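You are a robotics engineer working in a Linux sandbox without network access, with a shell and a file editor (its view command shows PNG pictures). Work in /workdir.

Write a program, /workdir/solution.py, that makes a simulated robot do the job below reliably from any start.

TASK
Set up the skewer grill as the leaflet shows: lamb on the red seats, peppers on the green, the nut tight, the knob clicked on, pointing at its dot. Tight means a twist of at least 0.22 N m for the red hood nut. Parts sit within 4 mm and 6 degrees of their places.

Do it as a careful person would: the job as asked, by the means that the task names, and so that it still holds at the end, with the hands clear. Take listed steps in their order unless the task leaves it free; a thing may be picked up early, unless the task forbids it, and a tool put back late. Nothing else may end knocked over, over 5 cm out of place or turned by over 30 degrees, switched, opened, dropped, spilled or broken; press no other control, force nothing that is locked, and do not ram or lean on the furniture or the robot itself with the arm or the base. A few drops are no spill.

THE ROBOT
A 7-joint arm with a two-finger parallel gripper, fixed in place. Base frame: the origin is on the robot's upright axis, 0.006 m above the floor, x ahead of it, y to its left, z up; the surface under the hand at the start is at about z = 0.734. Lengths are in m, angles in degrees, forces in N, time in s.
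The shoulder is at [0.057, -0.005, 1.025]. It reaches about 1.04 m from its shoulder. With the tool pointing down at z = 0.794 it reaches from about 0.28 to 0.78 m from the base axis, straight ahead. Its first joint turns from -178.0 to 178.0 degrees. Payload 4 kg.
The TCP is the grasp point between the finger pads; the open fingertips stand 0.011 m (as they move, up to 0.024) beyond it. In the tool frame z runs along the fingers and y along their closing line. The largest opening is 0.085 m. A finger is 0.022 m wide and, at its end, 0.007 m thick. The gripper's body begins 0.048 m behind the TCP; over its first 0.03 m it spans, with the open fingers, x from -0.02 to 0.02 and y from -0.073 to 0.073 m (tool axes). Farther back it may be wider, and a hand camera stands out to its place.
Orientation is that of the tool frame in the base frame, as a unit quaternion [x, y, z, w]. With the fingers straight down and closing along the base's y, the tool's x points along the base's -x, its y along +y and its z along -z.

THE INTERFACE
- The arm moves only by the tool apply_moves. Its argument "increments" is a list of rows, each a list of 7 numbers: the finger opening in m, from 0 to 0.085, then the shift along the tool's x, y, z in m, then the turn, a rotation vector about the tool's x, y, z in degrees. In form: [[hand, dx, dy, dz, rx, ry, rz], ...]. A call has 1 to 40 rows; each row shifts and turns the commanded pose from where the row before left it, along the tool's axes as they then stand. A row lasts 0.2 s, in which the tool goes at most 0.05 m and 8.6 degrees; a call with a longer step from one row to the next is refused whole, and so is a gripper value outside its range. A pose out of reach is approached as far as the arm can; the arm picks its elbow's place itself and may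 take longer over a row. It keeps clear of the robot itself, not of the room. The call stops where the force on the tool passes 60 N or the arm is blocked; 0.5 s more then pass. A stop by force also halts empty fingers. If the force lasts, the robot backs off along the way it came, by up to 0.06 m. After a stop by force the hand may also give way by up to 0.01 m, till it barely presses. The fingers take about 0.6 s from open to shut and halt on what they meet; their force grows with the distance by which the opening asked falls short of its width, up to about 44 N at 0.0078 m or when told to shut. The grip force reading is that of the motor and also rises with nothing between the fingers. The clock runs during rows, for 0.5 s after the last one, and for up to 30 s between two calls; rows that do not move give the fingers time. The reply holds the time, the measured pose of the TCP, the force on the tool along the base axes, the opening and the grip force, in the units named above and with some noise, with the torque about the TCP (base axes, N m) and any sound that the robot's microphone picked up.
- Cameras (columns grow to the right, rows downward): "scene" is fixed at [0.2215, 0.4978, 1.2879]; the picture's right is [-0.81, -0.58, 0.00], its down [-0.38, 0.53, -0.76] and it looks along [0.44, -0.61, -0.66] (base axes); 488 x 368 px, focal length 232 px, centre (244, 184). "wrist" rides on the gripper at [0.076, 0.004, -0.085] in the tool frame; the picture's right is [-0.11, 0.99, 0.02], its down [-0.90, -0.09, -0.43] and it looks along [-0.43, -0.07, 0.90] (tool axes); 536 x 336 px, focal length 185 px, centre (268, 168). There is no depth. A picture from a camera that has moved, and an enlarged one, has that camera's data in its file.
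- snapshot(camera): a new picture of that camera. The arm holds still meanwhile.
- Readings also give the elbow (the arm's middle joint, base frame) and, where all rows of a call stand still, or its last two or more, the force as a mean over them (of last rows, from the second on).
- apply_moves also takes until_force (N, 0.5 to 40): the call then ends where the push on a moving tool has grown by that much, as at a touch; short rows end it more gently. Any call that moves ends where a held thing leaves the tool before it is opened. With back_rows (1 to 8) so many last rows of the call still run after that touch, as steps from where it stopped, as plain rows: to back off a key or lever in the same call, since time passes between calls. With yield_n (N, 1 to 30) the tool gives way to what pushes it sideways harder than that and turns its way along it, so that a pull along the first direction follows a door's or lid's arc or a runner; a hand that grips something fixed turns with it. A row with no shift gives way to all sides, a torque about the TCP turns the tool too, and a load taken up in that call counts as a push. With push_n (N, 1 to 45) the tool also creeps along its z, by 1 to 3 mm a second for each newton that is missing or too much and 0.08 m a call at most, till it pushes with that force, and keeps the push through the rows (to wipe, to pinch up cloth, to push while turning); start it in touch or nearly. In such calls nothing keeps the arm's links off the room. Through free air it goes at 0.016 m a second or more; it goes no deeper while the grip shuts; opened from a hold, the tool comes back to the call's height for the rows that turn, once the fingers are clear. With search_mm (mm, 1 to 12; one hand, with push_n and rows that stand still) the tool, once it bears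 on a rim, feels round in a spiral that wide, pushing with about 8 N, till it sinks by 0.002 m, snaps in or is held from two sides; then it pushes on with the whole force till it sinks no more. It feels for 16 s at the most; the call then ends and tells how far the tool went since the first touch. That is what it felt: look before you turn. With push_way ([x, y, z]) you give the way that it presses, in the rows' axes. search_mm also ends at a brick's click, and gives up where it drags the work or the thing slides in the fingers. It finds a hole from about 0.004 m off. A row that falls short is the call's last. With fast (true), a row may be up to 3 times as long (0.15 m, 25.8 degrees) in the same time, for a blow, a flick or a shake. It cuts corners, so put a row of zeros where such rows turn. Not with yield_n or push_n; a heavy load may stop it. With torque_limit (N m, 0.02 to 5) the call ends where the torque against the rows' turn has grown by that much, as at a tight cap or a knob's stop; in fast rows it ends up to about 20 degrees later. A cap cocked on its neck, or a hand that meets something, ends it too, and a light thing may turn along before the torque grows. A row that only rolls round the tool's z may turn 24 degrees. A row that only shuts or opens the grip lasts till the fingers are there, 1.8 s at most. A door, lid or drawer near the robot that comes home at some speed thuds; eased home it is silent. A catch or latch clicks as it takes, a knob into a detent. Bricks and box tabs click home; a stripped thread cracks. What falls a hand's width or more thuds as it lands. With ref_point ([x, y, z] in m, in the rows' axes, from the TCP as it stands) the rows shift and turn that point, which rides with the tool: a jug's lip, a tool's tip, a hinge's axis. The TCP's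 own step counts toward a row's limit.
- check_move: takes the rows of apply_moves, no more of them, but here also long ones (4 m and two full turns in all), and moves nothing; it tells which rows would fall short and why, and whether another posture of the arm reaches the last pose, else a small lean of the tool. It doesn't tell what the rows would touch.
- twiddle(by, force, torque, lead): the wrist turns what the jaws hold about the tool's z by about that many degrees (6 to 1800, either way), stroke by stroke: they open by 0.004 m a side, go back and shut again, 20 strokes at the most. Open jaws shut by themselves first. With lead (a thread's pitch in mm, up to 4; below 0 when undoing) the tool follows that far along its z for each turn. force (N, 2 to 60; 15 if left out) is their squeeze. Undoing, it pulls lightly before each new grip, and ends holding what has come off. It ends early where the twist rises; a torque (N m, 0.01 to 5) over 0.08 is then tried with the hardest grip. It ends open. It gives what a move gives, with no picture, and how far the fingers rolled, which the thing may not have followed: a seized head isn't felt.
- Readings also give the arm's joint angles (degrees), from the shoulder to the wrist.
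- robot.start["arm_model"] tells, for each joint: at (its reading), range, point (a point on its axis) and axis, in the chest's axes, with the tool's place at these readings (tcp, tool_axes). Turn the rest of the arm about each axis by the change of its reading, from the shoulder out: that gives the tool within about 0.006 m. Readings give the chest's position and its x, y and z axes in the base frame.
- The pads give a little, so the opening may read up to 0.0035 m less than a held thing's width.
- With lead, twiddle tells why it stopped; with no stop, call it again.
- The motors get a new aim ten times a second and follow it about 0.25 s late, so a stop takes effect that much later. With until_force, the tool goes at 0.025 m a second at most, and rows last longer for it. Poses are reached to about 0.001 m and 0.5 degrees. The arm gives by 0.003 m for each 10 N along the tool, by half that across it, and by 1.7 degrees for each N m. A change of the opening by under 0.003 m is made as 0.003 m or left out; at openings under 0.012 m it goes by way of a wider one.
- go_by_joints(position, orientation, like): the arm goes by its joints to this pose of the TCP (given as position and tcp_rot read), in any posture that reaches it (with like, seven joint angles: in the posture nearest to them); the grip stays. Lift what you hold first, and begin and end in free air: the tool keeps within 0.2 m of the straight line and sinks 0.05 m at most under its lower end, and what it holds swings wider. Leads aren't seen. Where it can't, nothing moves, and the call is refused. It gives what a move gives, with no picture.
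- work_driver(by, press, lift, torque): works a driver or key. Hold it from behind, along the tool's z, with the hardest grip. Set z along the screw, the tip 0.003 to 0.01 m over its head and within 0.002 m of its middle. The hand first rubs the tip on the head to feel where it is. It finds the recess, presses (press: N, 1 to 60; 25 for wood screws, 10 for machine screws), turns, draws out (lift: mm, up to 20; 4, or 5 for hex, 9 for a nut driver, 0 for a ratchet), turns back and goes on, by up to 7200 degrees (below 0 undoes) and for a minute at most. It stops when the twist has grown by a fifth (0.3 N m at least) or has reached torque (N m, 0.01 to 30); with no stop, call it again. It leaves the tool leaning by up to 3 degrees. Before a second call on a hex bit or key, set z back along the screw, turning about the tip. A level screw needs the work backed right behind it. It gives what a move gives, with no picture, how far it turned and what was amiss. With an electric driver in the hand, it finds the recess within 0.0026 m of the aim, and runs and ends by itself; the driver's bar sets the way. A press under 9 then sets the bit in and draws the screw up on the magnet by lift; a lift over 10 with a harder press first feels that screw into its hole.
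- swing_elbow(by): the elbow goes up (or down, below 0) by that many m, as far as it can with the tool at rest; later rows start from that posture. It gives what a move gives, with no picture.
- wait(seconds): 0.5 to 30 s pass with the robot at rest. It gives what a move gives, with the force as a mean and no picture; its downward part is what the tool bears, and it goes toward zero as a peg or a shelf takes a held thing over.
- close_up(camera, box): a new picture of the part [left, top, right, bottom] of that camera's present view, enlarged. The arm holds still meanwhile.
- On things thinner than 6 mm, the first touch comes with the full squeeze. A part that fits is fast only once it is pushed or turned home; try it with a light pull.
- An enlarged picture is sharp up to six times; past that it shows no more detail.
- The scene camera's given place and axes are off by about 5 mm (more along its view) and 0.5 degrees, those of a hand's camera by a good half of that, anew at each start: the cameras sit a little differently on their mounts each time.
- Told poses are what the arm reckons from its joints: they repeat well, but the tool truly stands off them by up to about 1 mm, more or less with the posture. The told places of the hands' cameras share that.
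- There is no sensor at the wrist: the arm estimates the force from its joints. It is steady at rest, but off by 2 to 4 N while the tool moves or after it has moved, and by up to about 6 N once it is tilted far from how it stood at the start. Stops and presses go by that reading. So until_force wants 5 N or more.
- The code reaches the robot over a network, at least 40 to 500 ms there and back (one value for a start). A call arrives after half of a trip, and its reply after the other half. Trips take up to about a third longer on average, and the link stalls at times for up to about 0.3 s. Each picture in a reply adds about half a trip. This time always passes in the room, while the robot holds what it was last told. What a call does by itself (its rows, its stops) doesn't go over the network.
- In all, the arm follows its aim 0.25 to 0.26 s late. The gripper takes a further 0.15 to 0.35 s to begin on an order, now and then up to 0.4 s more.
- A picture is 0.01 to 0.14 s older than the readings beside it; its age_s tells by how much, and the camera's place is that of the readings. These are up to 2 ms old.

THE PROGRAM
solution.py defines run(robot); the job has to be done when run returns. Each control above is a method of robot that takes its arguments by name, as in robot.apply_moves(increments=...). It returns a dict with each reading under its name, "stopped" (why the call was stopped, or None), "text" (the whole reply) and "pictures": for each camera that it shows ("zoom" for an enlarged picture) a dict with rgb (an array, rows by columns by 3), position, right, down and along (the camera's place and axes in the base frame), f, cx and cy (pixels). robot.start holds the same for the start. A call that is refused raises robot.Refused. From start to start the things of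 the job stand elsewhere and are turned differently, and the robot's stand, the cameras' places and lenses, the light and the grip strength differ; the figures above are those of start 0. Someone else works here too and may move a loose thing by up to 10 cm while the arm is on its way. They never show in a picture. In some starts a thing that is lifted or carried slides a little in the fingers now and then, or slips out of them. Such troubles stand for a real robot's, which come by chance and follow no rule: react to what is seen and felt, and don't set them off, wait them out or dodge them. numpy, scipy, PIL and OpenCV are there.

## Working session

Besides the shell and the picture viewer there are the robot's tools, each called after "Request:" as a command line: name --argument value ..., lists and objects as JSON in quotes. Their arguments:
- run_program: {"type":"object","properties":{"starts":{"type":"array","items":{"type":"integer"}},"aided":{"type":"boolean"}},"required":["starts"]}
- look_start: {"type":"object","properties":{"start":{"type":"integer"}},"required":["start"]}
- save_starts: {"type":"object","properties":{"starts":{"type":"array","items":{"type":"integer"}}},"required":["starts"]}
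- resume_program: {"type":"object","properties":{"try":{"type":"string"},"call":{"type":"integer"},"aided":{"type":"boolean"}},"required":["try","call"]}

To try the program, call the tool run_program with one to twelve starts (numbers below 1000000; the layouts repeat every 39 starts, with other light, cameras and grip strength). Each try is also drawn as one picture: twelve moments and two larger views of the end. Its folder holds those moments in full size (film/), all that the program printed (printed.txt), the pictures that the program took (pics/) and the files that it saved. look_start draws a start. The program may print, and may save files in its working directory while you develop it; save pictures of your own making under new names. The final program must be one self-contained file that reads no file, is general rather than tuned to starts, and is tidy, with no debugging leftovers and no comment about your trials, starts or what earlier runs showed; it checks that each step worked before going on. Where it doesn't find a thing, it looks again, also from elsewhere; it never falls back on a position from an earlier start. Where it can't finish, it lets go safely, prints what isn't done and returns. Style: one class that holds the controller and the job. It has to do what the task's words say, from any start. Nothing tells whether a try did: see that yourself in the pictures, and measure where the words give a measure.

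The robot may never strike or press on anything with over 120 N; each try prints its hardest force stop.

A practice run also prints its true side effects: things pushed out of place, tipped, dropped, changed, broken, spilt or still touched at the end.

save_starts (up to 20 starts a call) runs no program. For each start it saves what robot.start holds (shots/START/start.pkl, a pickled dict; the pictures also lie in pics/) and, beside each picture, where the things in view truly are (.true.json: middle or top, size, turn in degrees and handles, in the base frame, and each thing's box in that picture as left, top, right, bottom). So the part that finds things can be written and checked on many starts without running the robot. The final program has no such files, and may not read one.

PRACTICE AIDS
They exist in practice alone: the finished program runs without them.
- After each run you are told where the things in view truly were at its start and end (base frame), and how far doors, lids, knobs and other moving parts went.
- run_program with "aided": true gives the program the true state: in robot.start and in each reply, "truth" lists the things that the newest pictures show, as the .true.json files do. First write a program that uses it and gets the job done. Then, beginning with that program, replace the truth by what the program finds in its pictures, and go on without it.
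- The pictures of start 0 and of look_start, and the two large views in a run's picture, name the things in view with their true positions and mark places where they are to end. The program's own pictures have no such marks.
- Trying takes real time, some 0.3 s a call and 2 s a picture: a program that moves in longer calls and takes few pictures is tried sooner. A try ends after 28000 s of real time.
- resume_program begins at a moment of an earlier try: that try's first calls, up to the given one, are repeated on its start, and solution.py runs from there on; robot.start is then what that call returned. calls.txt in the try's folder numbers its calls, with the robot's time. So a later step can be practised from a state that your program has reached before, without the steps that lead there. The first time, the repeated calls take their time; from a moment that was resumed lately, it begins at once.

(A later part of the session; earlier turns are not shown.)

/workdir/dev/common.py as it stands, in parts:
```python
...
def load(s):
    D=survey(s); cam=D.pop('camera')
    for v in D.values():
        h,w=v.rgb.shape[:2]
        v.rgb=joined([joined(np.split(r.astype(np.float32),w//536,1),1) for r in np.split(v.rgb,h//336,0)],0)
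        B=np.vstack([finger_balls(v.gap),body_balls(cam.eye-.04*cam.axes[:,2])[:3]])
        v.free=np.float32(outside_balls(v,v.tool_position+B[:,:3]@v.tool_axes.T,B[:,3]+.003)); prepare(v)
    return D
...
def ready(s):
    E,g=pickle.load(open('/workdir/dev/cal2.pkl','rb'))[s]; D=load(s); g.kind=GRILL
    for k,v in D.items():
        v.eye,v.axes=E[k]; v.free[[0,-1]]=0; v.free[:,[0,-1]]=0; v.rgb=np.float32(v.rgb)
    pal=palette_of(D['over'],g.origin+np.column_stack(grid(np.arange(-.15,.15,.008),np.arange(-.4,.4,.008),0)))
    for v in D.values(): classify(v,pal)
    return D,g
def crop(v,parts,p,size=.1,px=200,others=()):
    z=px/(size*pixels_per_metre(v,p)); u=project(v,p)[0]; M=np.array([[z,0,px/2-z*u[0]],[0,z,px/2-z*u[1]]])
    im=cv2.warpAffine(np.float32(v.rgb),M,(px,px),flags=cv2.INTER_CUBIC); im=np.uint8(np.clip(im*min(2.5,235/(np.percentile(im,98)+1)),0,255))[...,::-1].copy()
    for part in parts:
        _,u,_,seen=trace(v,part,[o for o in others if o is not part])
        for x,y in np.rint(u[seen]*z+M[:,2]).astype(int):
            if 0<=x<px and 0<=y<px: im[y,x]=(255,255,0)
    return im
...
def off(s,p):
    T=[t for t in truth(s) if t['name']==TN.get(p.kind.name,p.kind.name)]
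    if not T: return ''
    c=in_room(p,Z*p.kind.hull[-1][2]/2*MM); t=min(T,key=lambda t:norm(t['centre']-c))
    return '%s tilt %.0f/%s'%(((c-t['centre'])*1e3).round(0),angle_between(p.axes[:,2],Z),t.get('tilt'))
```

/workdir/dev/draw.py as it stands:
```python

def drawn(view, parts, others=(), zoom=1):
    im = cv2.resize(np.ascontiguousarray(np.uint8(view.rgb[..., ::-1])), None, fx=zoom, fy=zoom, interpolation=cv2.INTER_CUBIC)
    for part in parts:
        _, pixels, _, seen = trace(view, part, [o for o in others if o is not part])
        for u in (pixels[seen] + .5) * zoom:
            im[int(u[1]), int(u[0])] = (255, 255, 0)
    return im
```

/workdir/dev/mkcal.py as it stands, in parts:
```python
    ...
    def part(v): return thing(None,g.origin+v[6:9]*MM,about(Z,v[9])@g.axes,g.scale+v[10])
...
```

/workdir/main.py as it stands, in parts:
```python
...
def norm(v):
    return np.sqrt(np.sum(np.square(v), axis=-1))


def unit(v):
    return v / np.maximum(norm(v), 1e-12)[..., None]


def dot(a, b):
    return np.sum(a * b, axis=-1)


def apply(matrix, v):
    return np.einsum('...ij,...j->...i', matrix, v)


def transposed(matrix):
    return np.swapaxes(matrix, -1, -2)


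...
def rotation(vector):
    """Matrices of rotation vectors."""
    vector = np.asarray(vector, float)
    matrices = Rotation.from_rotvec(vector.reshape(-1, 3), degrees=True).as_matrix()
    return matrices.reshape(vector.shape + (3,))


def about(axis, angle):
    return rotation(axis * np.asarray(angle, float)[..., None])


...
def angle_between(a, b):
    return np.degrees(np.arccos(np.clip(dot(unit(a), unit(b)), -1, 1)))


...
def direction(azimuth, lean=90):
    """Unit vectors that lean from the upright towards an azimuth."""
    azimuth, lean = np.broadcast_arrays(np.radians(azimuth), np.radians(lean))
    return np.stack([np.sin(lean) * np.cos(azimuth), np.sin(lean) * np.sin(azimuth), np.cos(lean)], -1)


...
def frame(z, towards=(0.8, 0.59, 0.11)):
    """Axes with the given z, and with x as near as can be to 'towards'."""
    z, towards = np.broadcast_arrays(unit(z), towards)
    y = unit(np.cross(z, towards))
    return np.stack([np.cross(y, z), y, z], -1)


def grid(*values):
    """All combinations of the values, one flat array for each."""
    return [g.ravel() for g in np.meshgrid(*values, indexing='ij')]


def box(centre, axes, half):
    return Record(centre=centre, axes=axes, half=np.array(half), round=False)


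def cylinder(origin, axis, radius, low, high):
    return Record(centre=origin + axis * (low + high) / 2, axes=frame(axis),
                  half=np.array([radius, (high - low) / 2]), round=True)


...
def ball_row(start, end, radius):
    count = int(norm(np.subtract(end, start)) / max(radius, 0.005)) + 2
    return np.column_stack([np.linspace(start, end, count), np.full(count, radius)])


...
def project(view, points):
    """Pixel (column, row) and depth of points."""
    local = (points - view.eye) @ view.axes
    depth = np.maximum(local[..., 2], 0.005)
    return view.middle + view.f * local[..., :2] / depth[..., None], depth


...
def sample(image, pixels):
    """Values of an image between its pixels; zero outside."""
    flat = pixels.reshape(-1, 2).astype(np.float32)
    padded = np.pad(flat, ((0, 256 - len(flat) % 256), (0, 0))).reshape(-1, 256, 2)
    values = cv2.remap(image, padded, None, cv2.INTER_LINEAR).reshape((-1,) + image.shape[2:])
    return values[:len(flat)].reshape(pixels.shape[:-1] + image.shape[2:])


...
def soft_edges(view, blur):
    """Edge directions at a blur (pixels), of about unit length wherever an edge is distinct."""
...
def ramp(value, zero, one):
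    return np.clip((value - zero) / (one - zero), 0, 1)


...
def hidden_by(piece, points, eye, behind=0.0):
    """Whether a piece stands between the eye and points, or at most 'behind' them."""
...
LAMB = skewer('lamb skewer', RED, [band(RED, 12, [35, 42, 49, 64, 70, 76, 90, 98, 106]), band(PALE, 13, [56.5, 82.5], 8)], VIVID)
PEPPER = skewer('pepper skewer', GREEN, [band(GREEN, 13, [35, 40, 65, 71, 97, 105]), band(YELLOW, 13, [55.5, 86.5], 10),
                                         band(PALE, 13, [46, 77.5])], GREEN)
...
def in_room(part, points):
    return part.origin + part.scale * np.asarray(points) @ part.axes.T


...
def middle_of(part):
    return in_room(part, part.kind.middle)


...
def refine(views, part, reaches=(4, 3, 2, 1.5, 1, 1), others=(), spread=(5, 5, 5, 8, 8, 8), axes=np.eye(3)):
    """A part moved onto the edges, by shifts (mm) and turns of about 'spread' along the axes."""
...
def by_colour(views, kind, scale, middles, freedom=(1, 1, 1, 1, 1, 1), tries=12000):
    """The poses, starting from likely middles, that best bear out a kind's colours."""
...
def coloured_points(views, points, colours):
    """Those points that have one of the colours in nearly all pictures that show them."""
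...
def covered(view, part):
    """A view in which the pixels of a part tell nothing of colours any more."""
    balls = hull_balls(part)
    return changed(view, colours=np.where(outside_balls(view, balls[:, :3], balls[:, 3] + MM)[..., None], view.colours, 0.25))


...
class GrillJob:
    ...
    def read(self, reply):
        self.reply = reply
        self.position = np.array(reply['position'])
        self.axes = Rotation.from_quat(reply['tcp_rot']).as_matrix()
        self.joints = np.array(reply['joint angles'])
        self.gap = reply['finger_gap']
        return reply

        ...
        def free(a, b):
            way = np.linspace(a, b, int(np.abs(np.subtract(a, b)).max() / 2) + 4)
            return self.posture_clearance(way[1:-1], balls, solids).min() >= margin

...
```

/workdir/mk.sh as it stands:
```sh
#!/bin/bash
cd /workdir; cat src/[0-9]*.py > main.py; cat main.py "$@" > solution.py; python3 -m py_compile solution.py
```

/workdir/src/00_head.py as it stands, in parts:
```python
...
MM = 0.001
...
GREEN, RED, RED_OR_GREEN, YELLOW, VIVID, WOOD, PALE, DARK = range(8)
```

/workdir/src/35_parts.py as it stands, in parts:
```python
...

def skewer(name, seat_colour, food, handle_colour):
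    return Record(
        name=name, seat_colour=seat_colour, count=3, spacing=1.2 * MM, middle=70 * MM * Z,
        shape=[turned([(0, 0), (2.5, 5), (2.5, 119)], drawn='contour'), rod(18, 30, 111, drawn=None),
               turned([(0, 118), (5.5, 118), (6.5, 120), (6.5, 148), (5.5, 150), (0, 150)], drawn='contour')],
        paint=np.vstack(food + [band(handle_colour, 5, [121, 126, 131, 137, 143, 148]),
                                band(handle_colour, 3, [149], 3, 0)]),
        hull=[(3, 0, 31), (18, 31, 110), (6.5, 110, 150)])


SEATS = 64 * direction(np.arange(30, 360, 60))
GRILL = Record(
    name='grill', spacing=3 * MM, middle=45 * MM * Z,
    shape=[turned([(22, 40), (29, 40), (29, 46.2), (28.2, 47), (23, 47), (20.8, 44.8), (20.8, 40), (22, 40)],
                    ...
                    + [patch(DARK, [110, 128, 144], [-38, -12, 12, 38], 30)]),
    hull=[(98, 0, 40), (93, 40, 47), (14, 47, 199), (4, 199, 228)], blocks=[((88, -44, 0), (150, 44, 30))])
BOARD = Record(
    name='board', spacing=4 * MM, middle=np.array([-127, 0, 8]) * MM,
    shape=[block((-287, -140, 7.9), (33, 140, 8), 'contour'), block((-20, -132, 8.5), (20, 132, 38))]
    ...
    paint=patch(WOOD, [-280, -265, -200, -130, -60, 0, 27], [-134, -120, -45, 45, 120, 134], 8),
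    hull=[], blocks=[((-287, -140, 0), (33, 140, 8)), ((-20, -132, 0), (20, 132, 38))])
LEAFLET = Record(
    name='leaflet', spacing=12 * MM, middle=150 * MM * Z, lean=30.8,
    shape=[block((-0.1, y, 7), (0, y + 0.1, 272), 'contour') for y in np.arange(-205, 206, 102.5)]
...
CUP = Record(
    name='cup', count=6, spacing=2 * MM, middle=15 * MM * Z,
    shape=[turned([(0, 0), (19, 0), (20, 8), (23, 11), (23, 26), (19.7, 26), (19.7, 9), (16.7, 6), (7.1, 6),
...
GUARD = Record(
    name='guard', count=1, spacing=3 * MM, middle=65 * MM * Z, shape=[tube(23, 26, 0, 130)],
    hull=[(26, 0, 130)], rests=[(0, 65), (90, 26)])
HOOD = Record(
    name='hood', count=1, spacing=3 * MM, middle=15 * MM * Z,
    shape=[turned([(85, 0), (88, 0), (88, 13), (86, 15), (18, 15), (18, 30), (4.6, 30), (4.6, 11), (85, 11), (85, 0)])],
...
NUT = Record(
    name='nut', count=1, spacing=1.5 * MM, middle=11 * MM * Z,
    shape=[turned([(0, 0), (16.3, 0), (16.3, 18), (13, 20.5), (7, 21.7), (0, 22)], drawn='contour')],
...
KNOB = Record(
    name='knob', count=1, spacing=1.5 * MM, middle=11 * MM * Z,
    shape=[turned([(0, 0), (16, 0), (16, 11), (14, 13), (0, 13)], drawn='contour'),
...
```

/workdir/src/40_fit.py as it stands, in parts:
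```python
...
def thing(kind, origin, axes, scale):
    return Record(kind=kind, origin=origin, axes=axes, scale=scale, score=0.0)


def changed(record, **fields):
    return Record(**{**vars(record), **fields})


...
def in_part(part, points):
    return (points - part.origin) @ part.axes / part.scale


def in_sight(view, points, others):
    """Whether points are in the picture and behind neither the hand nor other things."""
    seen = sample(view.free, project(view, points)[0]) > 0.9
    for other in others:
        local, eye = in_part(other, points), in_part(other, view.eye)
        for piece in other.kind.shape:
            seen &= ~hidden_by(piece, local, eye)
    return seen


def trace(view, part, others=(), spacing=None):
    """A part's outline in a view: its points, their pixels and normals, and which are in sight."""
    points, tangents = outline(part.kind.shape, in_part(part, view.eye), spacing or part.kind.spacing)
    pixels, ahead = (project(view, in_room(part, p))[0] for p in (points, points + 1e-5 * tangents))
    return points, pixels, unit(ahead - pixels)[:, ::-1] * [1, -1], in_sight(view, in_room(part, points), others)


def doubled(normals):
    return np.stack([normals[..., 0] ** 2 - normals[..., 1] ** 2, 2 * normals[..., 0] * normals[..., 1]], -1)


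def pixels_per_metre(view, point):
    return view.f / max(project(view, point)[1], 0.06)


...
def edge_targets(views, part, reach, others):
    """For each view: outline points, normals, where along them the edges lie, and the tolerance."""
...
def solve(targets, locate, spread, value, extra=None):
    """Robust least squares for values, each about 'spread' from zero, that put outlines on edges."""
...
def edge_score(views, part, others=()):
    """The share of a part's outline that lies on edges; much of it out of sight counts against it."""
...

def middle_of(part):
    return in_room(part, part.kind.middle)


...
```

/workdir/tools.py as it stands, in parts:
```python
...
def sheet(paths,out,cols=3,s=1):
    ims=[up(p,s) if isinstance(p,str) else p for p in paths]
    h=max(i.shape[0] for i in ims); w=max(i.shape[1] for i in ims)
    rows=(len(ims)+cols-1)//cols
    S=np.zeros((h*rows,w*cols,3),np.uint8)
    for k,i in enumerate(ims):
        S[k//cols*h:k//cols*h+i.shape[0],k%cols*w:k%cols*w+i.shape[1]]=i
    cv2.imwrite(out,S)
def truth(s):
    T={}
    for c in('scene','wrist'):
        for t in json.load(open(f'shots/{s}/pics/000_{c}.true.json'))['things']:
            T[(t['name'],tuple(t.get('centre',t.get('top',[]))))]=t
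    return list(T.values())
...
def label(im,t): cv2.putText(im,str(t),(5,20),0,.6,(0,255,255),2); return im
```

```bash
cd /workdir && cat > dev/t_sk.py <<'E'
from common import *
ims=[]
for s in map(int,sys.argv[1:]):
    D,g=ready(s); V0=[D[k] for k in('R0','R1','R2')]; k=g.scale; t0=time.time(); V=V0
    pts=g.origin+np.column_stack(grid(np.arange(-.35,.4,.007),np.arange(-.6,.1,.007),np.arange(.012,.1,.007)))
    found=[]
    for kind,cols in((LAMB,[RED]),(PEPPER,[GREEN,YELLOW])):
        for i in range(4):
            P=coloured_points(V,pts,cols)
            if not len(P): break
            p=by_colour(V,kind,k,P)[0]; V=[covered(v,p) for v in V]
            if i==3: print(s,'   next',round(p.score,2)); break
            found.append(p)
    for p in found:
        o=[x for x in found if x is not p]
        q=refine(V0,p,(3,2,2,1.5,1,1),o,(2,2,2,3,3,3))
        print(s,p.kind.name[:4],round(p.score,2),round(q.score,2),off(s,q),((in_room(q,.134*Z)-in_room(p,.134*Z))*1e3).round(1),angle_between(p.axes[:,2],q.axes[:,2]).round(1))
        ims+=[label(crop(v,[q],middle_of(q),.17,210,o),s) for v in V0]
    print('time',time.time()-t0)
sheet(ims,'v/a.png',9)
E
python3 dev/t_sk.py 20 28 37
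```

```text
20    next 0.59
20    next 0.41
20 lamb 0.81 0.5 [ 2. -4. -1.] tilt 88/88 [-0.   2.1 -0.1] 2.3
20 lamb 0.77 0.54 [ 2.  0. -2.] tilt 1/1 [ 0.7  0.3 -3.3] 0.3
20 lamb 0.68 0.61 [ 1. -1. -1.] tilt 92/92 [-1.3  4.1  1.1] 1.3
20 pepp 0.7 0.58 [ 0.  0. -4.] tilt 89/90 [ 1.5  0.2 -0.2] 0.8
20 pepp 0.7 0.59 [ 0. -1. -4.] tilt 76/78 [ 0.5 -1.6 -5.2] 3.0
20 pepp 0.63 0.41 [3. 2. 2.] tilt 66/67 [ 0.5  2.2 -1. ] 1.8
time 4.236806869506836
28    next 0.49
28    next 0.55
28 lamb 0.79 0.51 [2. 3. 1.] tilt 97/93 [-0.6 -0.2  0.3] 2.1
28 lamb 0.75 0.35 [2. 4. 1.] tilt 72/72 [-0.4  0.1  0.4] 0.5
28 lamb 0.47 0.39 [ 1. -1. -2.] tilt 104/88 [-1.9 -1.3  1.5] 3.0
28 pepp 0.67 0.45 [-0.  1.  0.] tilt 95/94 [-0.7 -1.4  1.7] 0.6
28 pepp 0.64 0.5 [-0.  0.  1.] tilt 91/91 [ 0.8 -4.  -2.4] 2.1
28 pepp 0.59 0.01 [-50. 305.  67.] tilt 159/94 [0. 0. 0.] 0.0
time 4.065926551818848
37    next 0.6
37    next 0.42
37 lamb 0.79 0.53 [ 3.  2. -1.] tilt 97/94 [-1.  -1.3  0.7] 0.7
37 lamb 0.78 0.41 [2. 1. 3.] tilt 95/89 [-1.5 -1.5  2.9] 0.8
37 lamb 0.64 0.51 [ 4.  5. -0.] tilt 5/2 [-0.   2.  -0.7] 0.6
37 pepp 0.74 0.64 [-0. -1.  0.] tilt 99/97 [-1.2  2.7  3.9] 2.3
37 pepp 0.72 0.45 [-1. -2. -7.] tilt 87/94 [ 0.4 -1.2 -0.5] 1.4
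37 pepp 0.62 0.45 [-1. -1. -4.] tilt 88/90 [-0.2 -0.3  2.5] 1.0
time 4.43049430847168
```

View /workdir/v/a.png

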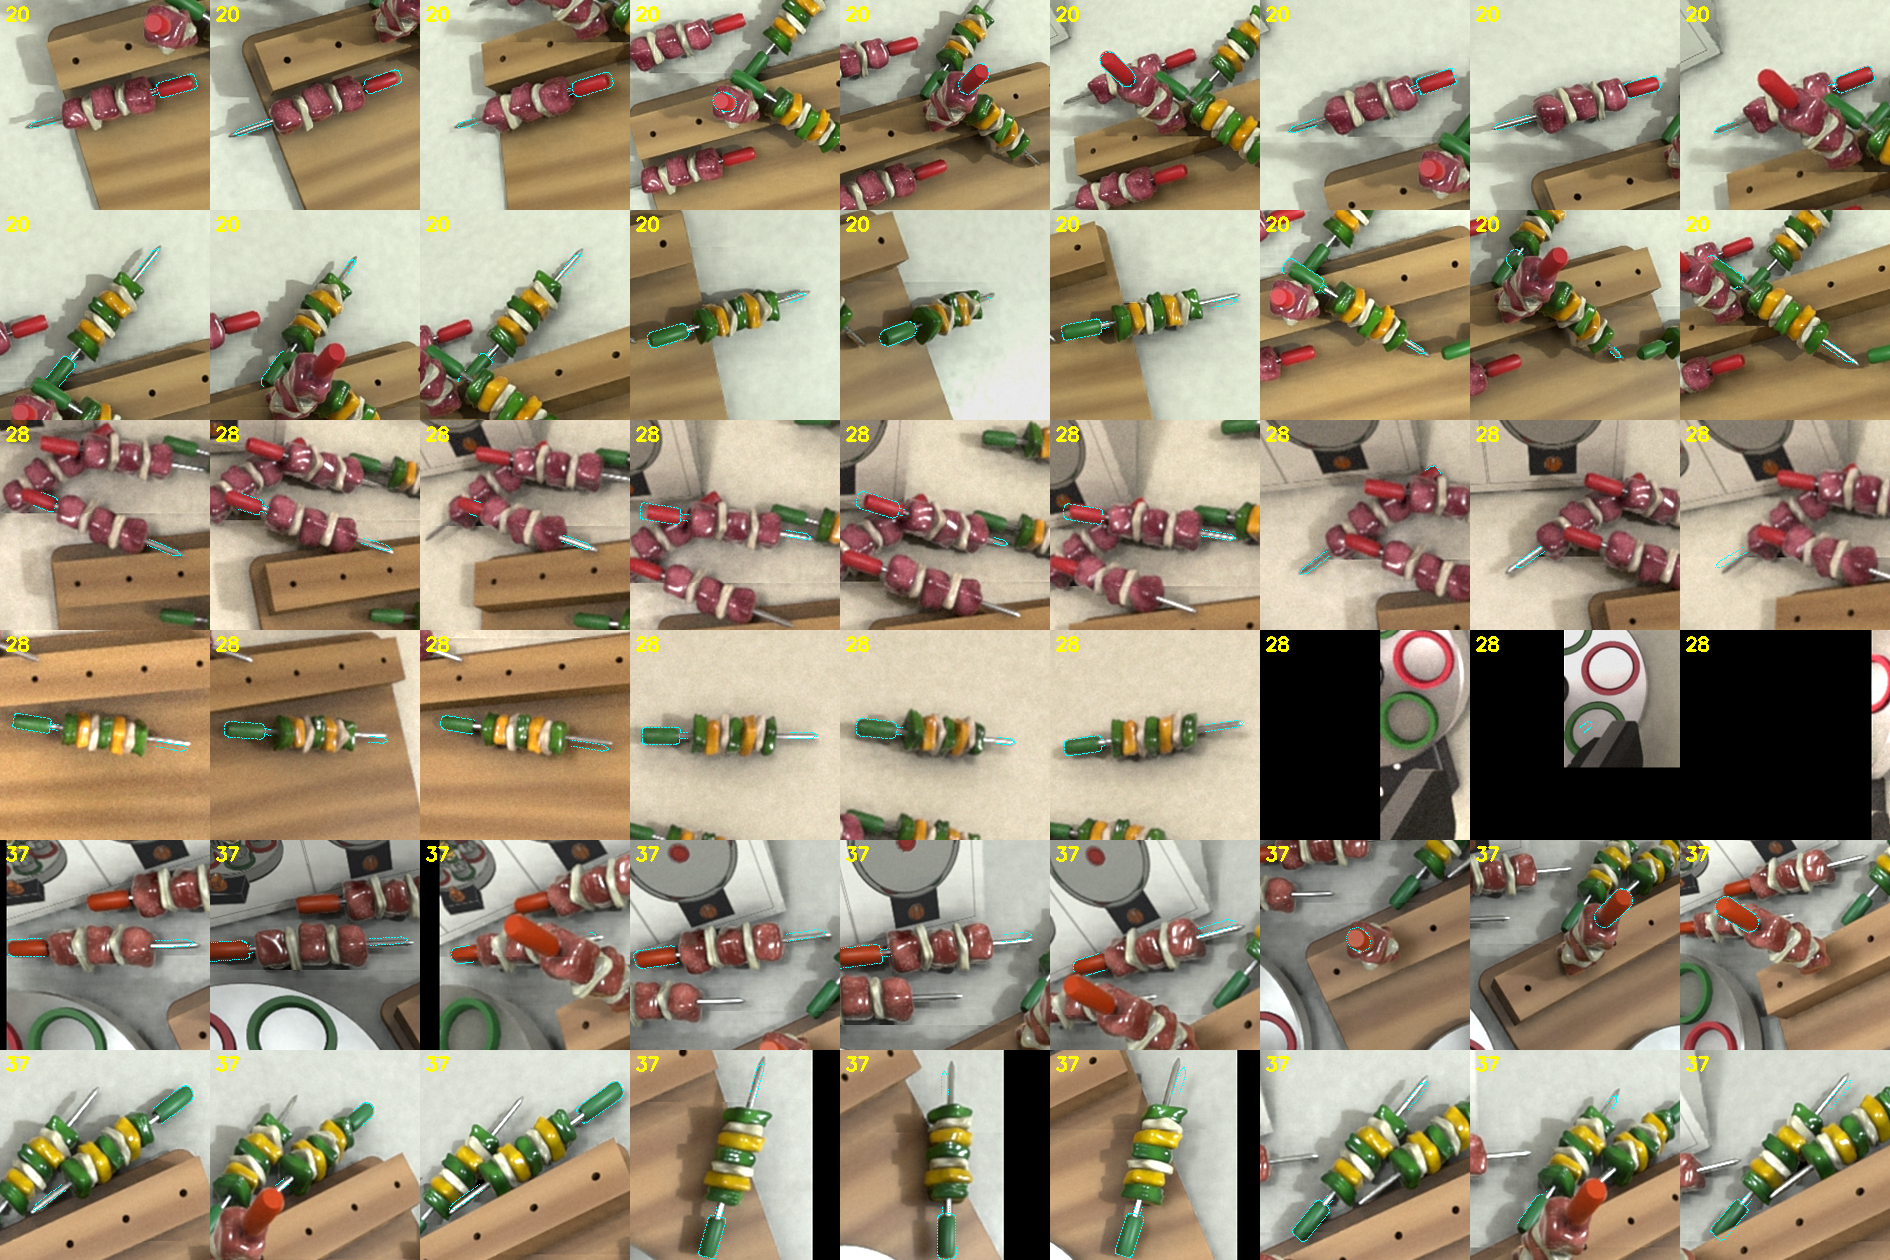

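```bash
cd /workdir && python3 - <<'E'
s=open('src/40_fit.py').read()
s=s[:s.index('\ndef middle_of')]
open('src/40_fit.py','w').write(s)
open('src/45_search.py','w').write('''
# ---------------------------------------------------------------- finding things

def middle_of(part):
    return in_room(part, part.kind.middle)


def placed(kind, middle, axes, scale):
    return thing(kind, middle - scale * axes @ kind.middle, axes, scale)


def hull_balls(part):
    """Balls that fill a part."""
    rows = []
    for radius, low, high in np.array(part.kind.hull) * MM:
        size = min(radius, (high - low) / 2)
        ring = direction(np.linspace(0, 360, int(9 * (radius - size) / size) + 1, endpoint=False))
        rows += [ball_row(out + (low + size) * Z, out + (high - size) * Z, size) for out in ring * (radius - size)]
    balls = np.unique(np.vstack(rows).round(6), axis=0)
    return np.column_stack([in_room(part, balls[:, :3]), balls[:, 3] * part.scale])


def solids_of(part):
    size = MM * part.scale
    return ([cylinder(part.origin, part.axes[:, 2], *np.multiply(row, size)) for row in part.kind.hull]
            + [box(in_room(part, np.add(low, high) * MM / 2), part.axes, np.subtract(high, low) * size / 2)
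               for low, high in part.kind.blocks])


def within(view, points, border=0):
    pixels = project(view, points)[0]
    return np.all((pixels > border) & (pixels < np.array(view.free.shape[::-1]) - border), -1)


def distinct(scores, places, apart, count):
    """Indices of the best-scored places that lie apart from each other."""
    left, chosen = np.argsort(-scores), []
    while len(left) and len(chosen) < count:
        chosen.append(left[0])
        left = left[norm(places[left] - places[left[0]]) > apart]
    return np.array(chosen, int)


def thinned_outlines(views, part, others=(), most=80):
    """For each view, some outline points (from the part's middle) and their doubled normals."""
    outlines = []
    for view in views:
        points, _, normals, _ = trace(view, part)
        keep = np.flatnonzero(unhidden(view, in_room(part, points), others))
        keep = keep[np.linspace(0, len(keep) - 1, most * len(keep) // max(len(points), 1)).astype(int)]
        outlines.append((view, (points[keep] - part.kind.middle) * part.scale, doubled(normals[keep]) / most))
    return outlines


def outline_scores(outlines, middles, axes, blur):
    """For each pose, how well outlines lie on the edges, these blurred by so many mm."""
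    total = count = np.zeros(len(middles))
    for view, points, normals in outlines:
        pixels = project(view, middles[:, None] + points @ transposed(axes))[0]
        field = sample(soft_edges(view, blur * MM * pixels_per_metre(view, middles[0])), pixels)
        total = total + np.einsum('ijk,jk->i', field, normals)
        count = count + sample(view.free, pixels) @ norm(normals)
    return total / (count + 0.4)


def paint_scores(views, kind, scale, middles, axes):
    """For each pose, the share of a kind's coloured spots that the pictures bear out."""
    points = middles[:, None] + scale * (kind.paint[:, :3] - kind.middle) @ transposed(axes)
    total, count = np.zeros((2, len(middles)))
    for view in views:
        seen = np.flatnonzero(within(view, middles, -100))
        column, row = np.clip(np.rint(project(view, points[seen])[0]).astype(int).T, 0,
                              np.reshape(view.free.shape[::-1], (2, 1, 1)) - 1)
        facing = kind.paint[:, 3:6] @ apply(transposed(axes[seen]), unit(view.eye - middles[seen])).T
        weights = ramp(facing, -0.3, 0) * view.free[row, column]
        total[seen] += np.sum(weights * view.colours[row, column, kind.paint[:, 6:].astype(int)], 0)
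        count[seen] += weights.sum(0)
    return total / (count + 0.15 * len(kind.paint) + 0.01)


def climb(kind, merit, middles, axes, spread, rounds, basis=np.eye(3)):
    """Poses bettered by random steps; each round keeps so many and steps by that share of 'spread'."""
    random = np.random.default_rng(0)
    scores = merit(middles, axes, 1)
    for count, share in rounds:
        pointers = np.hstack([axes[..., 2], axes[..., 0] * (not kind.round)]) * kind.size
        best = distinct(scores, np.hstack([middles, pointers]), 1.5 * share * spread[0] * MM, count)
        steps = random.normal(size=(len(best), 1000 // len(best), 6)) * spread * share
        steps[:, 0] = 0
        middles = (middles[best, None] + steps[..., :3] @ basis.T * MM).reshape(-1, 3)
        turns, axis = steps[..., 3:] @ basis.T, axes[best, None, :, 2] * kind.round
        axes = (rotation(turns - axis * dot(turns, axis)[..., None]) @ axes[best, None]).reshape(-1, 3, 3)
        scores = merit(middles, axes, share)
    best = scores.argmax()
    return middles[best], axes[best], scores[best]


def leeway(kind, shift):
    """Shifts (mm) and turns that move a kind's outline by about 'shift', as far as it is free to."""
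    return np.repeat([shift, np.degrees(shift * MM / kind.size)], 3) * kind.freedom


def refine(views, part, others=(), spread=None, basis=np.eye(3)):
    """A part fitted to the pictures, by shifts (mm) and turns of about 'spread' along the basis."""
    kind, scale = part.kind, part.scale
    spread = leeway(kind, 3) if spread is None else np.array(spread)
    outlines = thinned_outlines(views, part, others, 120)

    def merit(middles, axes, share):
        return (outline_scores(outlines, middles, axes, max(0.7 * spread[0] * share, 0.7))
                + 0.5 * paint_scores(views, kind, scale, middles, axes))

    def posed(value):
        return placed(kind, middle + basis @ value[:3] * MM, rotation(basis @ value[3:]) @ axes, scale)

    middle, axes, _ = climb(kind, merit, middle_of(part)[None], part.axes[None], spread,
                            ((1, 1), (10, 0.7), (8, 0.5), (5, 0.35), (3, 0.2)), basis)
    value = np.zeros(6)
    for reach in (1.5, 1, 1):
        value = solve(edge_targets(views, posed(value), reach * MM, others),
                      lambda trial, view, points: project(view, in_room(posed(trial), points))[0],
                      np.maximum(spread / 10, 1e-3), value)
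    return changed(posed(value), score=edge_score(views, posed(value), others))


def by_colour(views, kind, scale, middles, tries=12000):
    """The pose, near one of the likely middles, that best bears out a kind's colours."""
    random = np.random.default_rng(0)
    axes = frame(random.normal(size=(tries, 3)) if kind.freedom[3] else Z) @ about(Z, random.uniform(0, 360, tries))
    middle, axes, score = climb(kind, lambda middles, axes, _: paint_scores(views, kind, scale, middles, axes),
                                random.choice(middles, tries), axes, leeway(kind, max(4, 80 * kind.size)),
                                ((100, 1), (60, 1), (40, 0.8), (25, 0.7), (15, 0.5), (10, 0.4), (5, 0.3), (3, 0.2)))
    return changed(placed(kind, middle, axes, scale), score=score)


def coloured_points(views, points, colours):
    """Those points that have one of the colours in nearly all pictures that show them."""
    total = count = 0
    for view in views:
        pixels = project(view, points)[0]
        total = total + sample(cv2.blur(view.colours[..., colours].max(-1), (7, 7)) * view.free, pixels)
        count = count + sample(view.free, pixels)
    return points[total > 0.5 * count + 0.4]


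def covered(view, part):
    """A view in which the pixels of a part tell nothing of colours any more."""
    mask = np.zeros(view.free.shape, np.uint8)
    for radius, low, high in part.kind.hull:
        rims = np.vstack([radius * direction(np.arange(0, 360, 20)) + z * Z for z in (low, high)])
        cv2.fillConvexPoly(mask, cv2.convexHull(np.int32(np.rint(project(view, in_room(part, rims * MM))[0]))), 1)
    return changed(view, colours=np.where(mask[..., None], np.float32(0.25), view.colours))


def by_edges(views, kind, scale, spots, poses, step, count):
    """The likeliest poses of a kind, searched in steps (mm) over squares whose middles are 'spots'."""
    shifts = np.column_stack(grid(*[(np.arange(20) - 9.5) * step * MM] * 2, 0))
    found = []
    for spot, (axes, offset) in itertools.product(spots, poses):
        middles = spot + offset + shifts
        outlines = thinned_outlines([view for view in views if within(view, spot + offset, -30)],
                                    placed(kind, spot + offset, axes, scale))
        scores = outline_scores(outlines, middles, axes, 0.6 * step)
        found += [changed(placed(kind, middles[i], axes, scale), score=scores[i])
                  for i in distinct(scores, shifts, 0.03, 3)]
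    return [found[i] for i in distinct(np.array([part.score for part in found]),
                                       np.array([middle_of(part) for part in found]), 0.02, count)]

''')
s=open('src/40_fit.py').read()
s=s.replace('''def in_sight(view, points, others):
    """Whether points are in the picture and behind neither the hand nor other things."""
    seen = sample(view.free, project(view, points)[0]) > 0.9
    for other in others:
        local, eye = in_part(other, points), in_part(other, view.eye)
        for piece in other.kind.shape:
            seen &= ~hidden_by(piece, local, eye)
    return seen
''','''def unhidden(view, points, others):
    """Whether points are behind none of the other things."""
    seen = np.ones(len(points), bool)
    for other in others:
        local, eye = in_part(other, points), in_part(other, view.eye)
        for piece in other.kind.shape:
            seen &= ~hidden_by(piece, local, eye, -2 * MM)
    return seen
''')
s=s.replace("def trace(view, part, others=(), spacing=None):","def trace(view, part, others=()):").replace("spacing or part.kind.spacing","part.kind.spacing")
s=s.replace("    return points, pixels, unit(ahead - pixels)[:, ::-1] * [1, -1], in_sight(view, in_room(part, points), others)","    seen = (sample(view.free, pixels) > 0.9) & unhidden(view, in_room(part, points), others)\n    return points, pixels, unit(ahead - pixels)[:, ::-1] * [1, -1], seen")
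open('src/40_fit.py','w').write(s)
s=open('src/35_parts.py').read()
s=s.replace('''def skewer(''','''def kind_of(**traits):
    """A kind of thing: its shape and coloured spots for the eye, its hull (mm) for the planner."""
    defaults = dict(paint=np.zeros((0, 7)), hull=[], blocks=[], round=True, freedom=np.ones(6), count=1)
    return Record(**{**defaults, **traits})


def skewer(''').replace("return Record(\n        name=name","return kind_of(\n        name=name").replace("= Record(\n","= kind_of(\n")
s=s.replace("count=3, spacing","count=3, size=0.05, spacing").replace("name='grill',","name='grill', size=0.08, round=False, freedom=(1, 1, 1, 0, 0, 1),").replace("name='board',","name='board', size=0.15, round=False, freedom=(1, 1, 0, 0, 0, 1),").replace("name='leaflet',","name='leaflet', size=0.15, round=False, freedom=(1, 1, 0, 0, 0, 1),")
s=s.replace("name='cup',","name='cup', size=0.018,").replace("name='guard', count=1,","name='guard', size=0.06,").replace("name='hood', count=1,","name='hood', size=0.08,").replace("name='nut', count=1,","name='nut', size=0.014,").replace("name='knob', count=1,","name='knob', size=0.014, round=False,").replace("hull=[], blocks=[(","blocks=[(")
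open('src/35_parts.py','w').write(s)
s=open('dev/t_sk.py').read()
s=s.replace("V=V0\n","V=[covered(v,g) for v in V0]\n").replace("refine(V0,p,(3,2,2,1.5,1,1),o,(2,2,2,3,3,3))","refine(V0,p,o)")
open('dev/t_sk.py','w').write(s)
E
./mk.sh dev/survey.py; python3 dev/t_sk.py 20 28 37
```

```text
Traceback (most recent call last):
  File "/workdir/dev/t_sk.py", line 11, in <module>
    p=by_colour(V,kind,k,P)[0]; V=[covered(v,p) for v in V]
      ~~~~~~~~~~~~~~~~~~~~~^^^
TypeError: 'types.SimpleNamespace' object is not subscriptable
```

View /workdir/v/a.png

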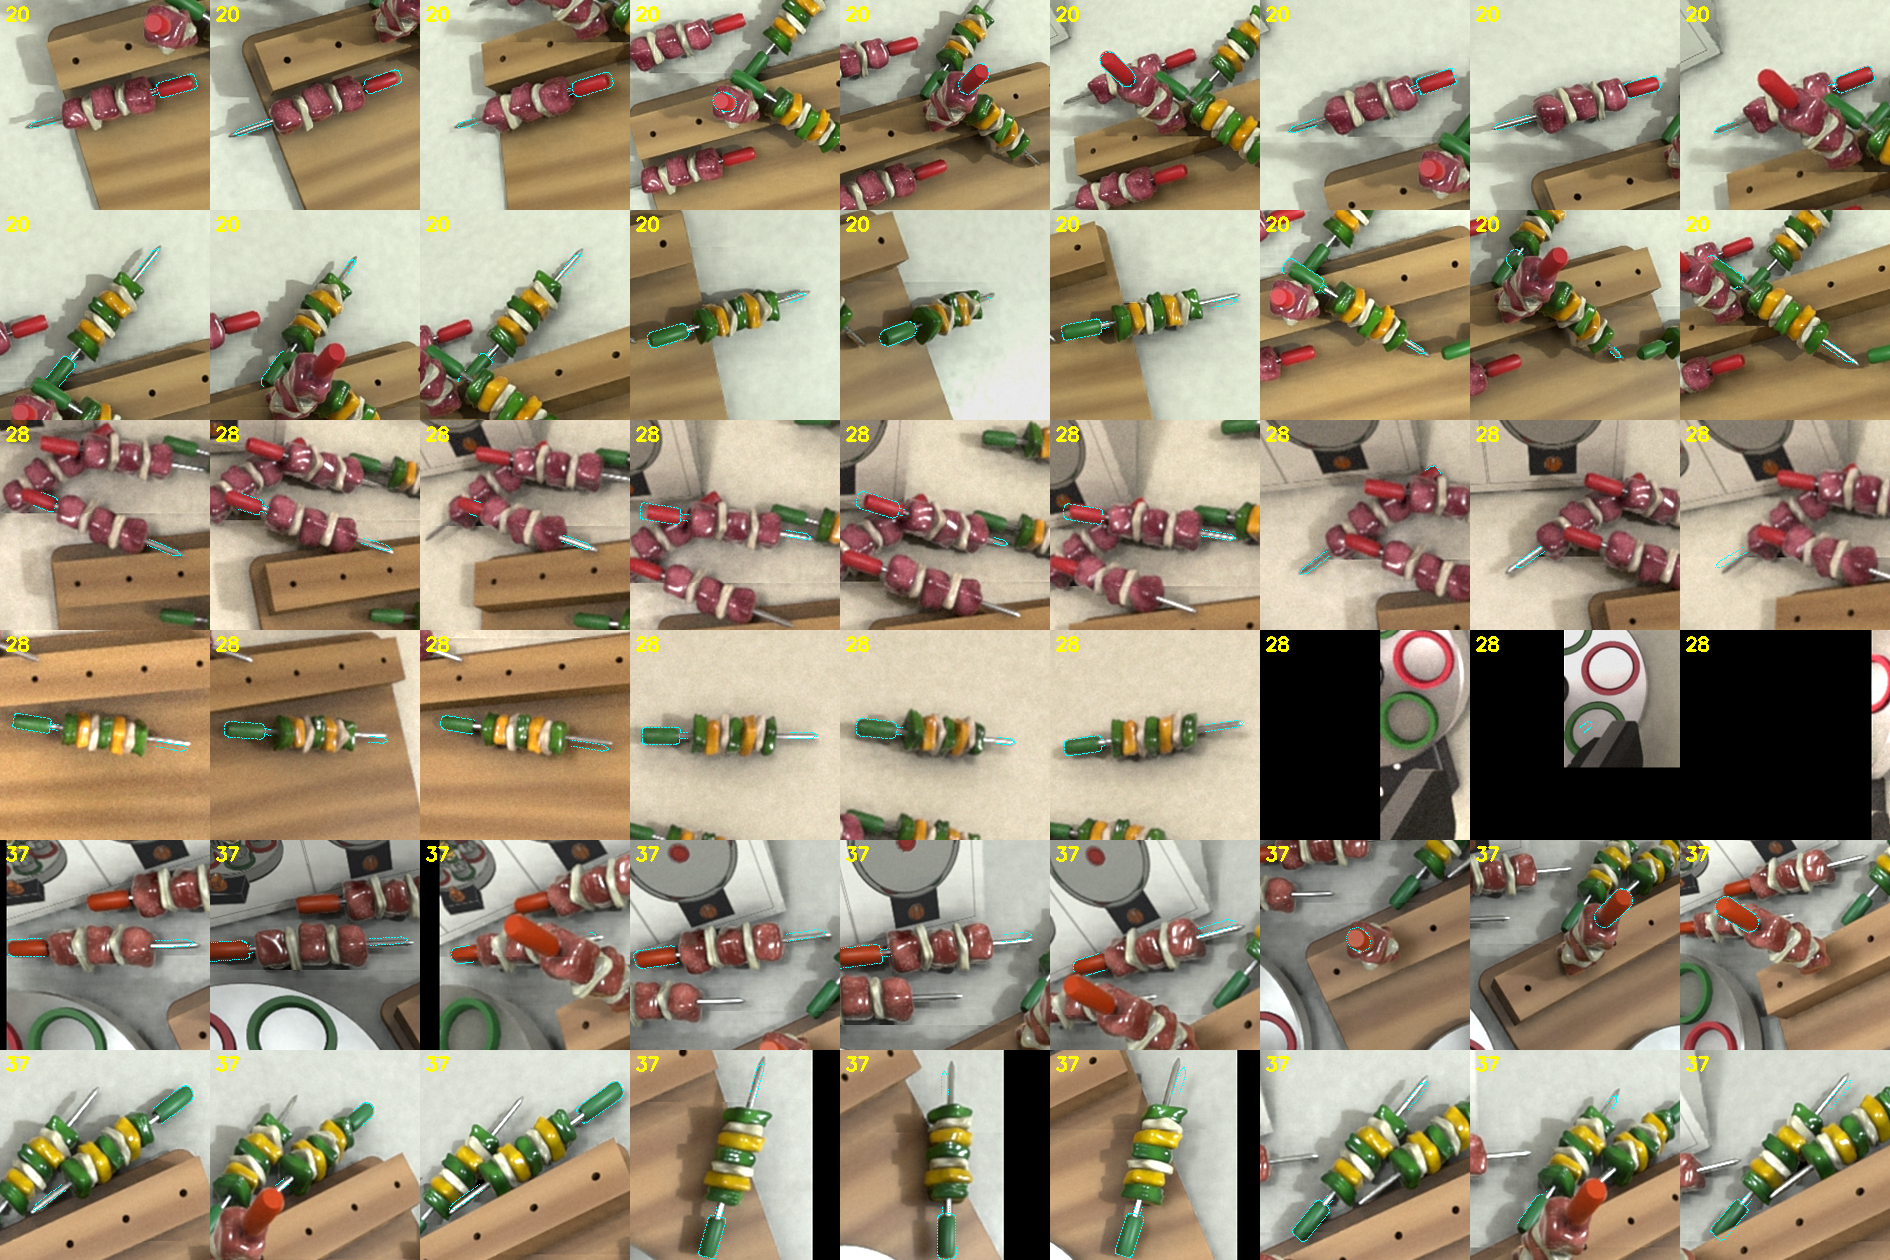

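```bash
cd /workdir && sed -i 's/by_colour(V,kind,k,P)\[0\]/by_colour(V,kind,k,P)/; s/,((in_room(q,.134.*$/,end=" | ")/; s/print(s,p.kind.name\[:4\],/print(/; s/print(s,.   next.,round(p.score,2))/print(s,"next",round(p.score,2),round(refine(V0,p,found).score,2),end=" | ")/; s/print(.time.,time.time()-t0)/print()/' dev/t_sk.py && python3 dev/t_sk.py 0 2 3 6 11 20 21 24 28 35 37 38
```

```text
0 next 0.63 0.55 | 0.75 0.54 [ 4. -0. -1.] tilt 1/3 | 0.71 0.17 [150. 103. -93.] tilt 133/2 | 0.7 0.59 [1. 1. 6.] tilt 98/92 | 0.74 0.53 [ 1.  1. -5.] tilt 90/94 | 0.73 0.68 [ 2.  1. -1.] tilt 94/94 | 0.61 0.65 [ 1. -1. -1.] tilt 1/2 | 
2 next 0.49 0.02 | 0.8 0.49 [-1. -5.  1.] tilt 87/88 | 0.7 0.55 [3. 3. 0.] tilt 4/2 | 0.7 0.62 [4. 1. 0.] tilt 3/2 | 0.69 0.56 [-0. -1.  0.] tilt 91/90 | 0.59 0.64 [ 1. -3.  0.] tilt 1/2 | 0.66 0.65 [-2. -1.  2.] tilt 104/102 | 
3 next 0.4 0.32 | 3 next 0.48 0.23 | 0.73 0.59 [0. 2. 4.] tilt 105/99 | 0.67 0.47 [ 2.  7. -2.] tilt 4/2 | 0.58 0.48 [ 2.  1. -0.] tilt 2/1 | 0.64 0.63 [-2. -1.  3.] tilt 93/90 | 0.57 0.51 [ 2.  1. -0.] tilt 94/93 | 0.52 0.0 [  14. -217.  -24.] tilt 138/90 | 
6 next 0.65 0.45 | 0.74 0.14 [ 60. 139. -91.] tilt 133/2 | 0.7 0.5 [ 0. -1. -1.] tilt 2/2 | 0.69 0.52 [ 3.  4. -1.] tilt 2/2 | 0.65 0.56 [-0. -0. -1.] tilt 93/93 | 0.63 0.58 [-1. -1. -0.] tilt 92/90 | 0.58 0.49 [ 2. -1. -1.] tilt 1/2 | 
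11 next 0.33 0.12 | 0.76 0.66 [-0. -1.  3.] tilt 97/92 | 0.73 0.62 [ 2. -2. -1.] tilt 5/5 | 0.69 0.65 [ 2.  2. -2.] tilt 1/4 | 0.77 0.61 [-4. -1.  2.] tilt 98/94 | 0.64 0.59 [ 1. -0. -3.] tilt 2/3 | 0.59 0.68 [ 3. -2. -2.] tilt 2/2 | 
0.8 0.6 [ 1. -1. -1.] tilt 88/88 | 0.76 0.54 [ 3. -0. -1.] tilt 2/1 | 0.69 0.61 [ 1. -1. -2.] tilt 93/92 | 0.73 0.65 [ 2. -0. -8.] tilt 72/78 | 0.69 0.57 [ 0.  0. -4.] tilt 88/90 | 0.64 0.43 [ 3. -0. -4.] tilt 62/67 | 
21 next 0.37 0.14 | 21 next 0.34 0.39 | 0.82 0.57 [-0. -0.  1.] tilt 91/88 | 0.76 0.62 [-2. -2.  5.] tilt 98/92 | 0.74 0.65 [ 0. -0.  3.] tilt 97/92 | 0.75 0.69 [-4. -0.  1.] tilt 97/93 | 0.65 0.64 [ 0.  0. -3.] tilt 93/94 | 0.55 0.26 [  5. -15. -23.] tilt 9/2 | 
24 next 0.4 0.09 | 0.76 0.58 [-2. -2.  3.] tilt 93/87 | 0.77 0.53 [ 2.  0. -2.] tilt 1/2 | 0.6 0.52 [-4.  1. -3.] tilt 4/2 | 0.75 0.58 [-1. -1.  3.] tilt 94/90 | 0.71 0.55 [ 1. -4. -3.] tilt 100/99 | 0.66 0.56 [ 3. -1. -8.] tilt 72/78 | 
28 next 0.47 0.1 | 0.8 0.52 [ 2.  2. -0.] tilt 96/93 | 0.74 0.48 [ 4.  1. -5.] tilt 66/72 | 0.49 0.49 [ 0. -1. -5.] tilt 102/88 | 0.7 0.46 [2. 0. 0.] tilt 95/94 | 0.64 0.5 [ 2.  0. -3.] tilt 88/91 | 0.57 0.51 [1. 1. 2.] tilt 97/94 | 
35 next 0.46 0.29 | 35 next 0.25 0.15 | 0.81 0.61 [-1. -0.  2.] tilt 90/87 | 0.69 0.53 [ 1.  6. -3.] tilt 2/5 | 0.56 0.3 [ 26. -10. -18.] tilt 145/5 | 0.76 0.61 [-4. -0.  4.] tilt 98/94 | 0.75 0.64 [-1.  1.  5.] tilt 98/94 | 0.57 0.34 [  7. -11. -34.] tilt 5/2 | 
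37 next 0.37 0.52 | 0.77 0.61 [0. 1. 2.] tilt 98/94 | 0.78 0.52 [-2. -1.  4.] tilt 94/89 | 0.68 0.51 [ 5.  1. -1.] tilt 3/2 | 0.74 0.64 [-0. -2.  0.] tilt 99/97 | 0.71 0.57 [ 0. -0. -1.] tilt 94/94 | 0.64 0.52 [-0. -1. -0.] tilt 91/90 | 
38 next 0.42 0.16 | 0.78 0.54 [-1. -2.  3.] tilt 92/88 | 0.73 0.61 [-2. -1.  6.] tilt 99/92 | 0.63 0.53 [ 3.  3. -1.] tilt 1/4 | 0.66 0.51 [ 5.  2. -6.] tilt 72/78 | 0.55 0.28 [ 16.  -4. -36.] tilt 8/2 | 0.56 0.65 [-3. -1.  5.] tilt 95/90 | 
```

```bash
cd /workdir && sed -i 's/,.17,210,o)/,.17,310,o)/; s/^sheet(ims,.v\/a.png.,9)/sheet(ims[:12],"v\/a.png",6)/' dev/t_sk.py && python3 dev/t_sk.py 21; python3 -c "
from tools import *
for t in truth(21):
    if 'lamb' in t['name']: print(t)"
```

```text
21 next 0.37 0.14 | 21 next 0.34 0.39 | 0.82 0.57 [-0. -0.  1.] tilt 91/88 | 0.76 0.62 [-2. -2.  5.] tilt 98/92 | 0.74 0.65 [ 0. -0.  3.] tilt 97/92 | 0.75 0.69 [-4. -0.  1.] tilt 97/93 | 0.65 0.64 [ 0.  0. -3.] tilt 93/94 | 0.55 0.26 [  5. -15. -23.] tilt 9/2 | 
{'name': 'lamb skewer', 'centre': [0.608, 0.145, 0.75], 'size': [0.033, 0.032, 0.142], 'yaw': -29.0, 'tilt': 92, 'foot_top_z': [0.725, 0.774], 'box': [235, 186, 284, 204]}
{'name': 'lamb skewer', 'centre': [0.749, 0.072, 0.749], 'size': [0.033, 0.032, 0.142], 'yaw': 48.0, 'tilt': 92, 'foot_top_z': [0.724, 0.775], 'box': [227, 223, 255, 253]}
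{'name': 'lamb skewer', 'centre': [0.604, -0.001, 0.758], 'size': [0.033, 0.032, 0.142], 'yaw': 13.0, 'tilt': 88, 'foot_top_z': [0.737, 0.78], 'box': [178, 192, 230, 211]}
```

View /workdir/v/a.png

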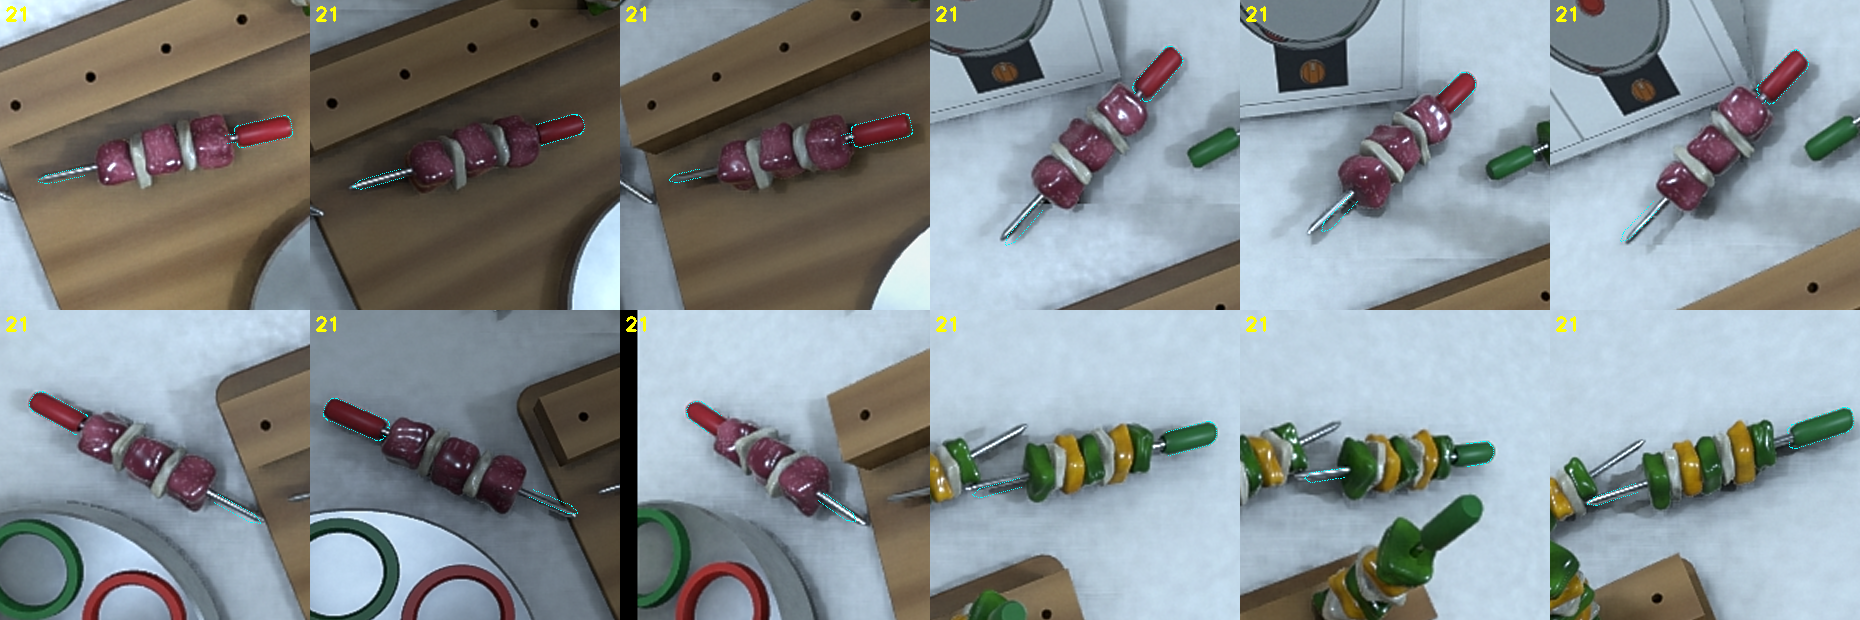

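```bash
cd /workdir && ls runs/008_start21 runs/008_start21/pics | head -30; f=$(ls runs/008_start21/pics/*true.json | tail -8 | head -1); python3 -c "
import json,sys
for t in json.load(open('$f'))['things']:
    if 'lamb' in t['name']: print(t)"
```

```text
runs/008_start21:
D.pkl
calls.txt
film
film.png
log.txt
pics
printed.txt
solution.py

runs/008_start21/pics:
000_scene.json
000_scene.png
000_wrist.json
000_wrist.png
004_zoom.json
004_zoom.png
005_zoom.json
005_zoom.png
006_zoom.json
006_zoom.png
007_zoom.json
007_zoom.png
011_zoom.json
011_zoom.png
012_zoom.json
012_zoom.png
016_zoom.json
016_zoom.png
017_zoom.jsonls: cannot access 'runs/008_start21/pics/*true.json': No such file or directory
Traceback (most recent call last):
  File "<string>", line 3, in <module>
    for t in json.load(open(''))['things']:
                       ~~~~^^^^
FileNotFoundError: [Errno 2] No such file or directory: ''
```

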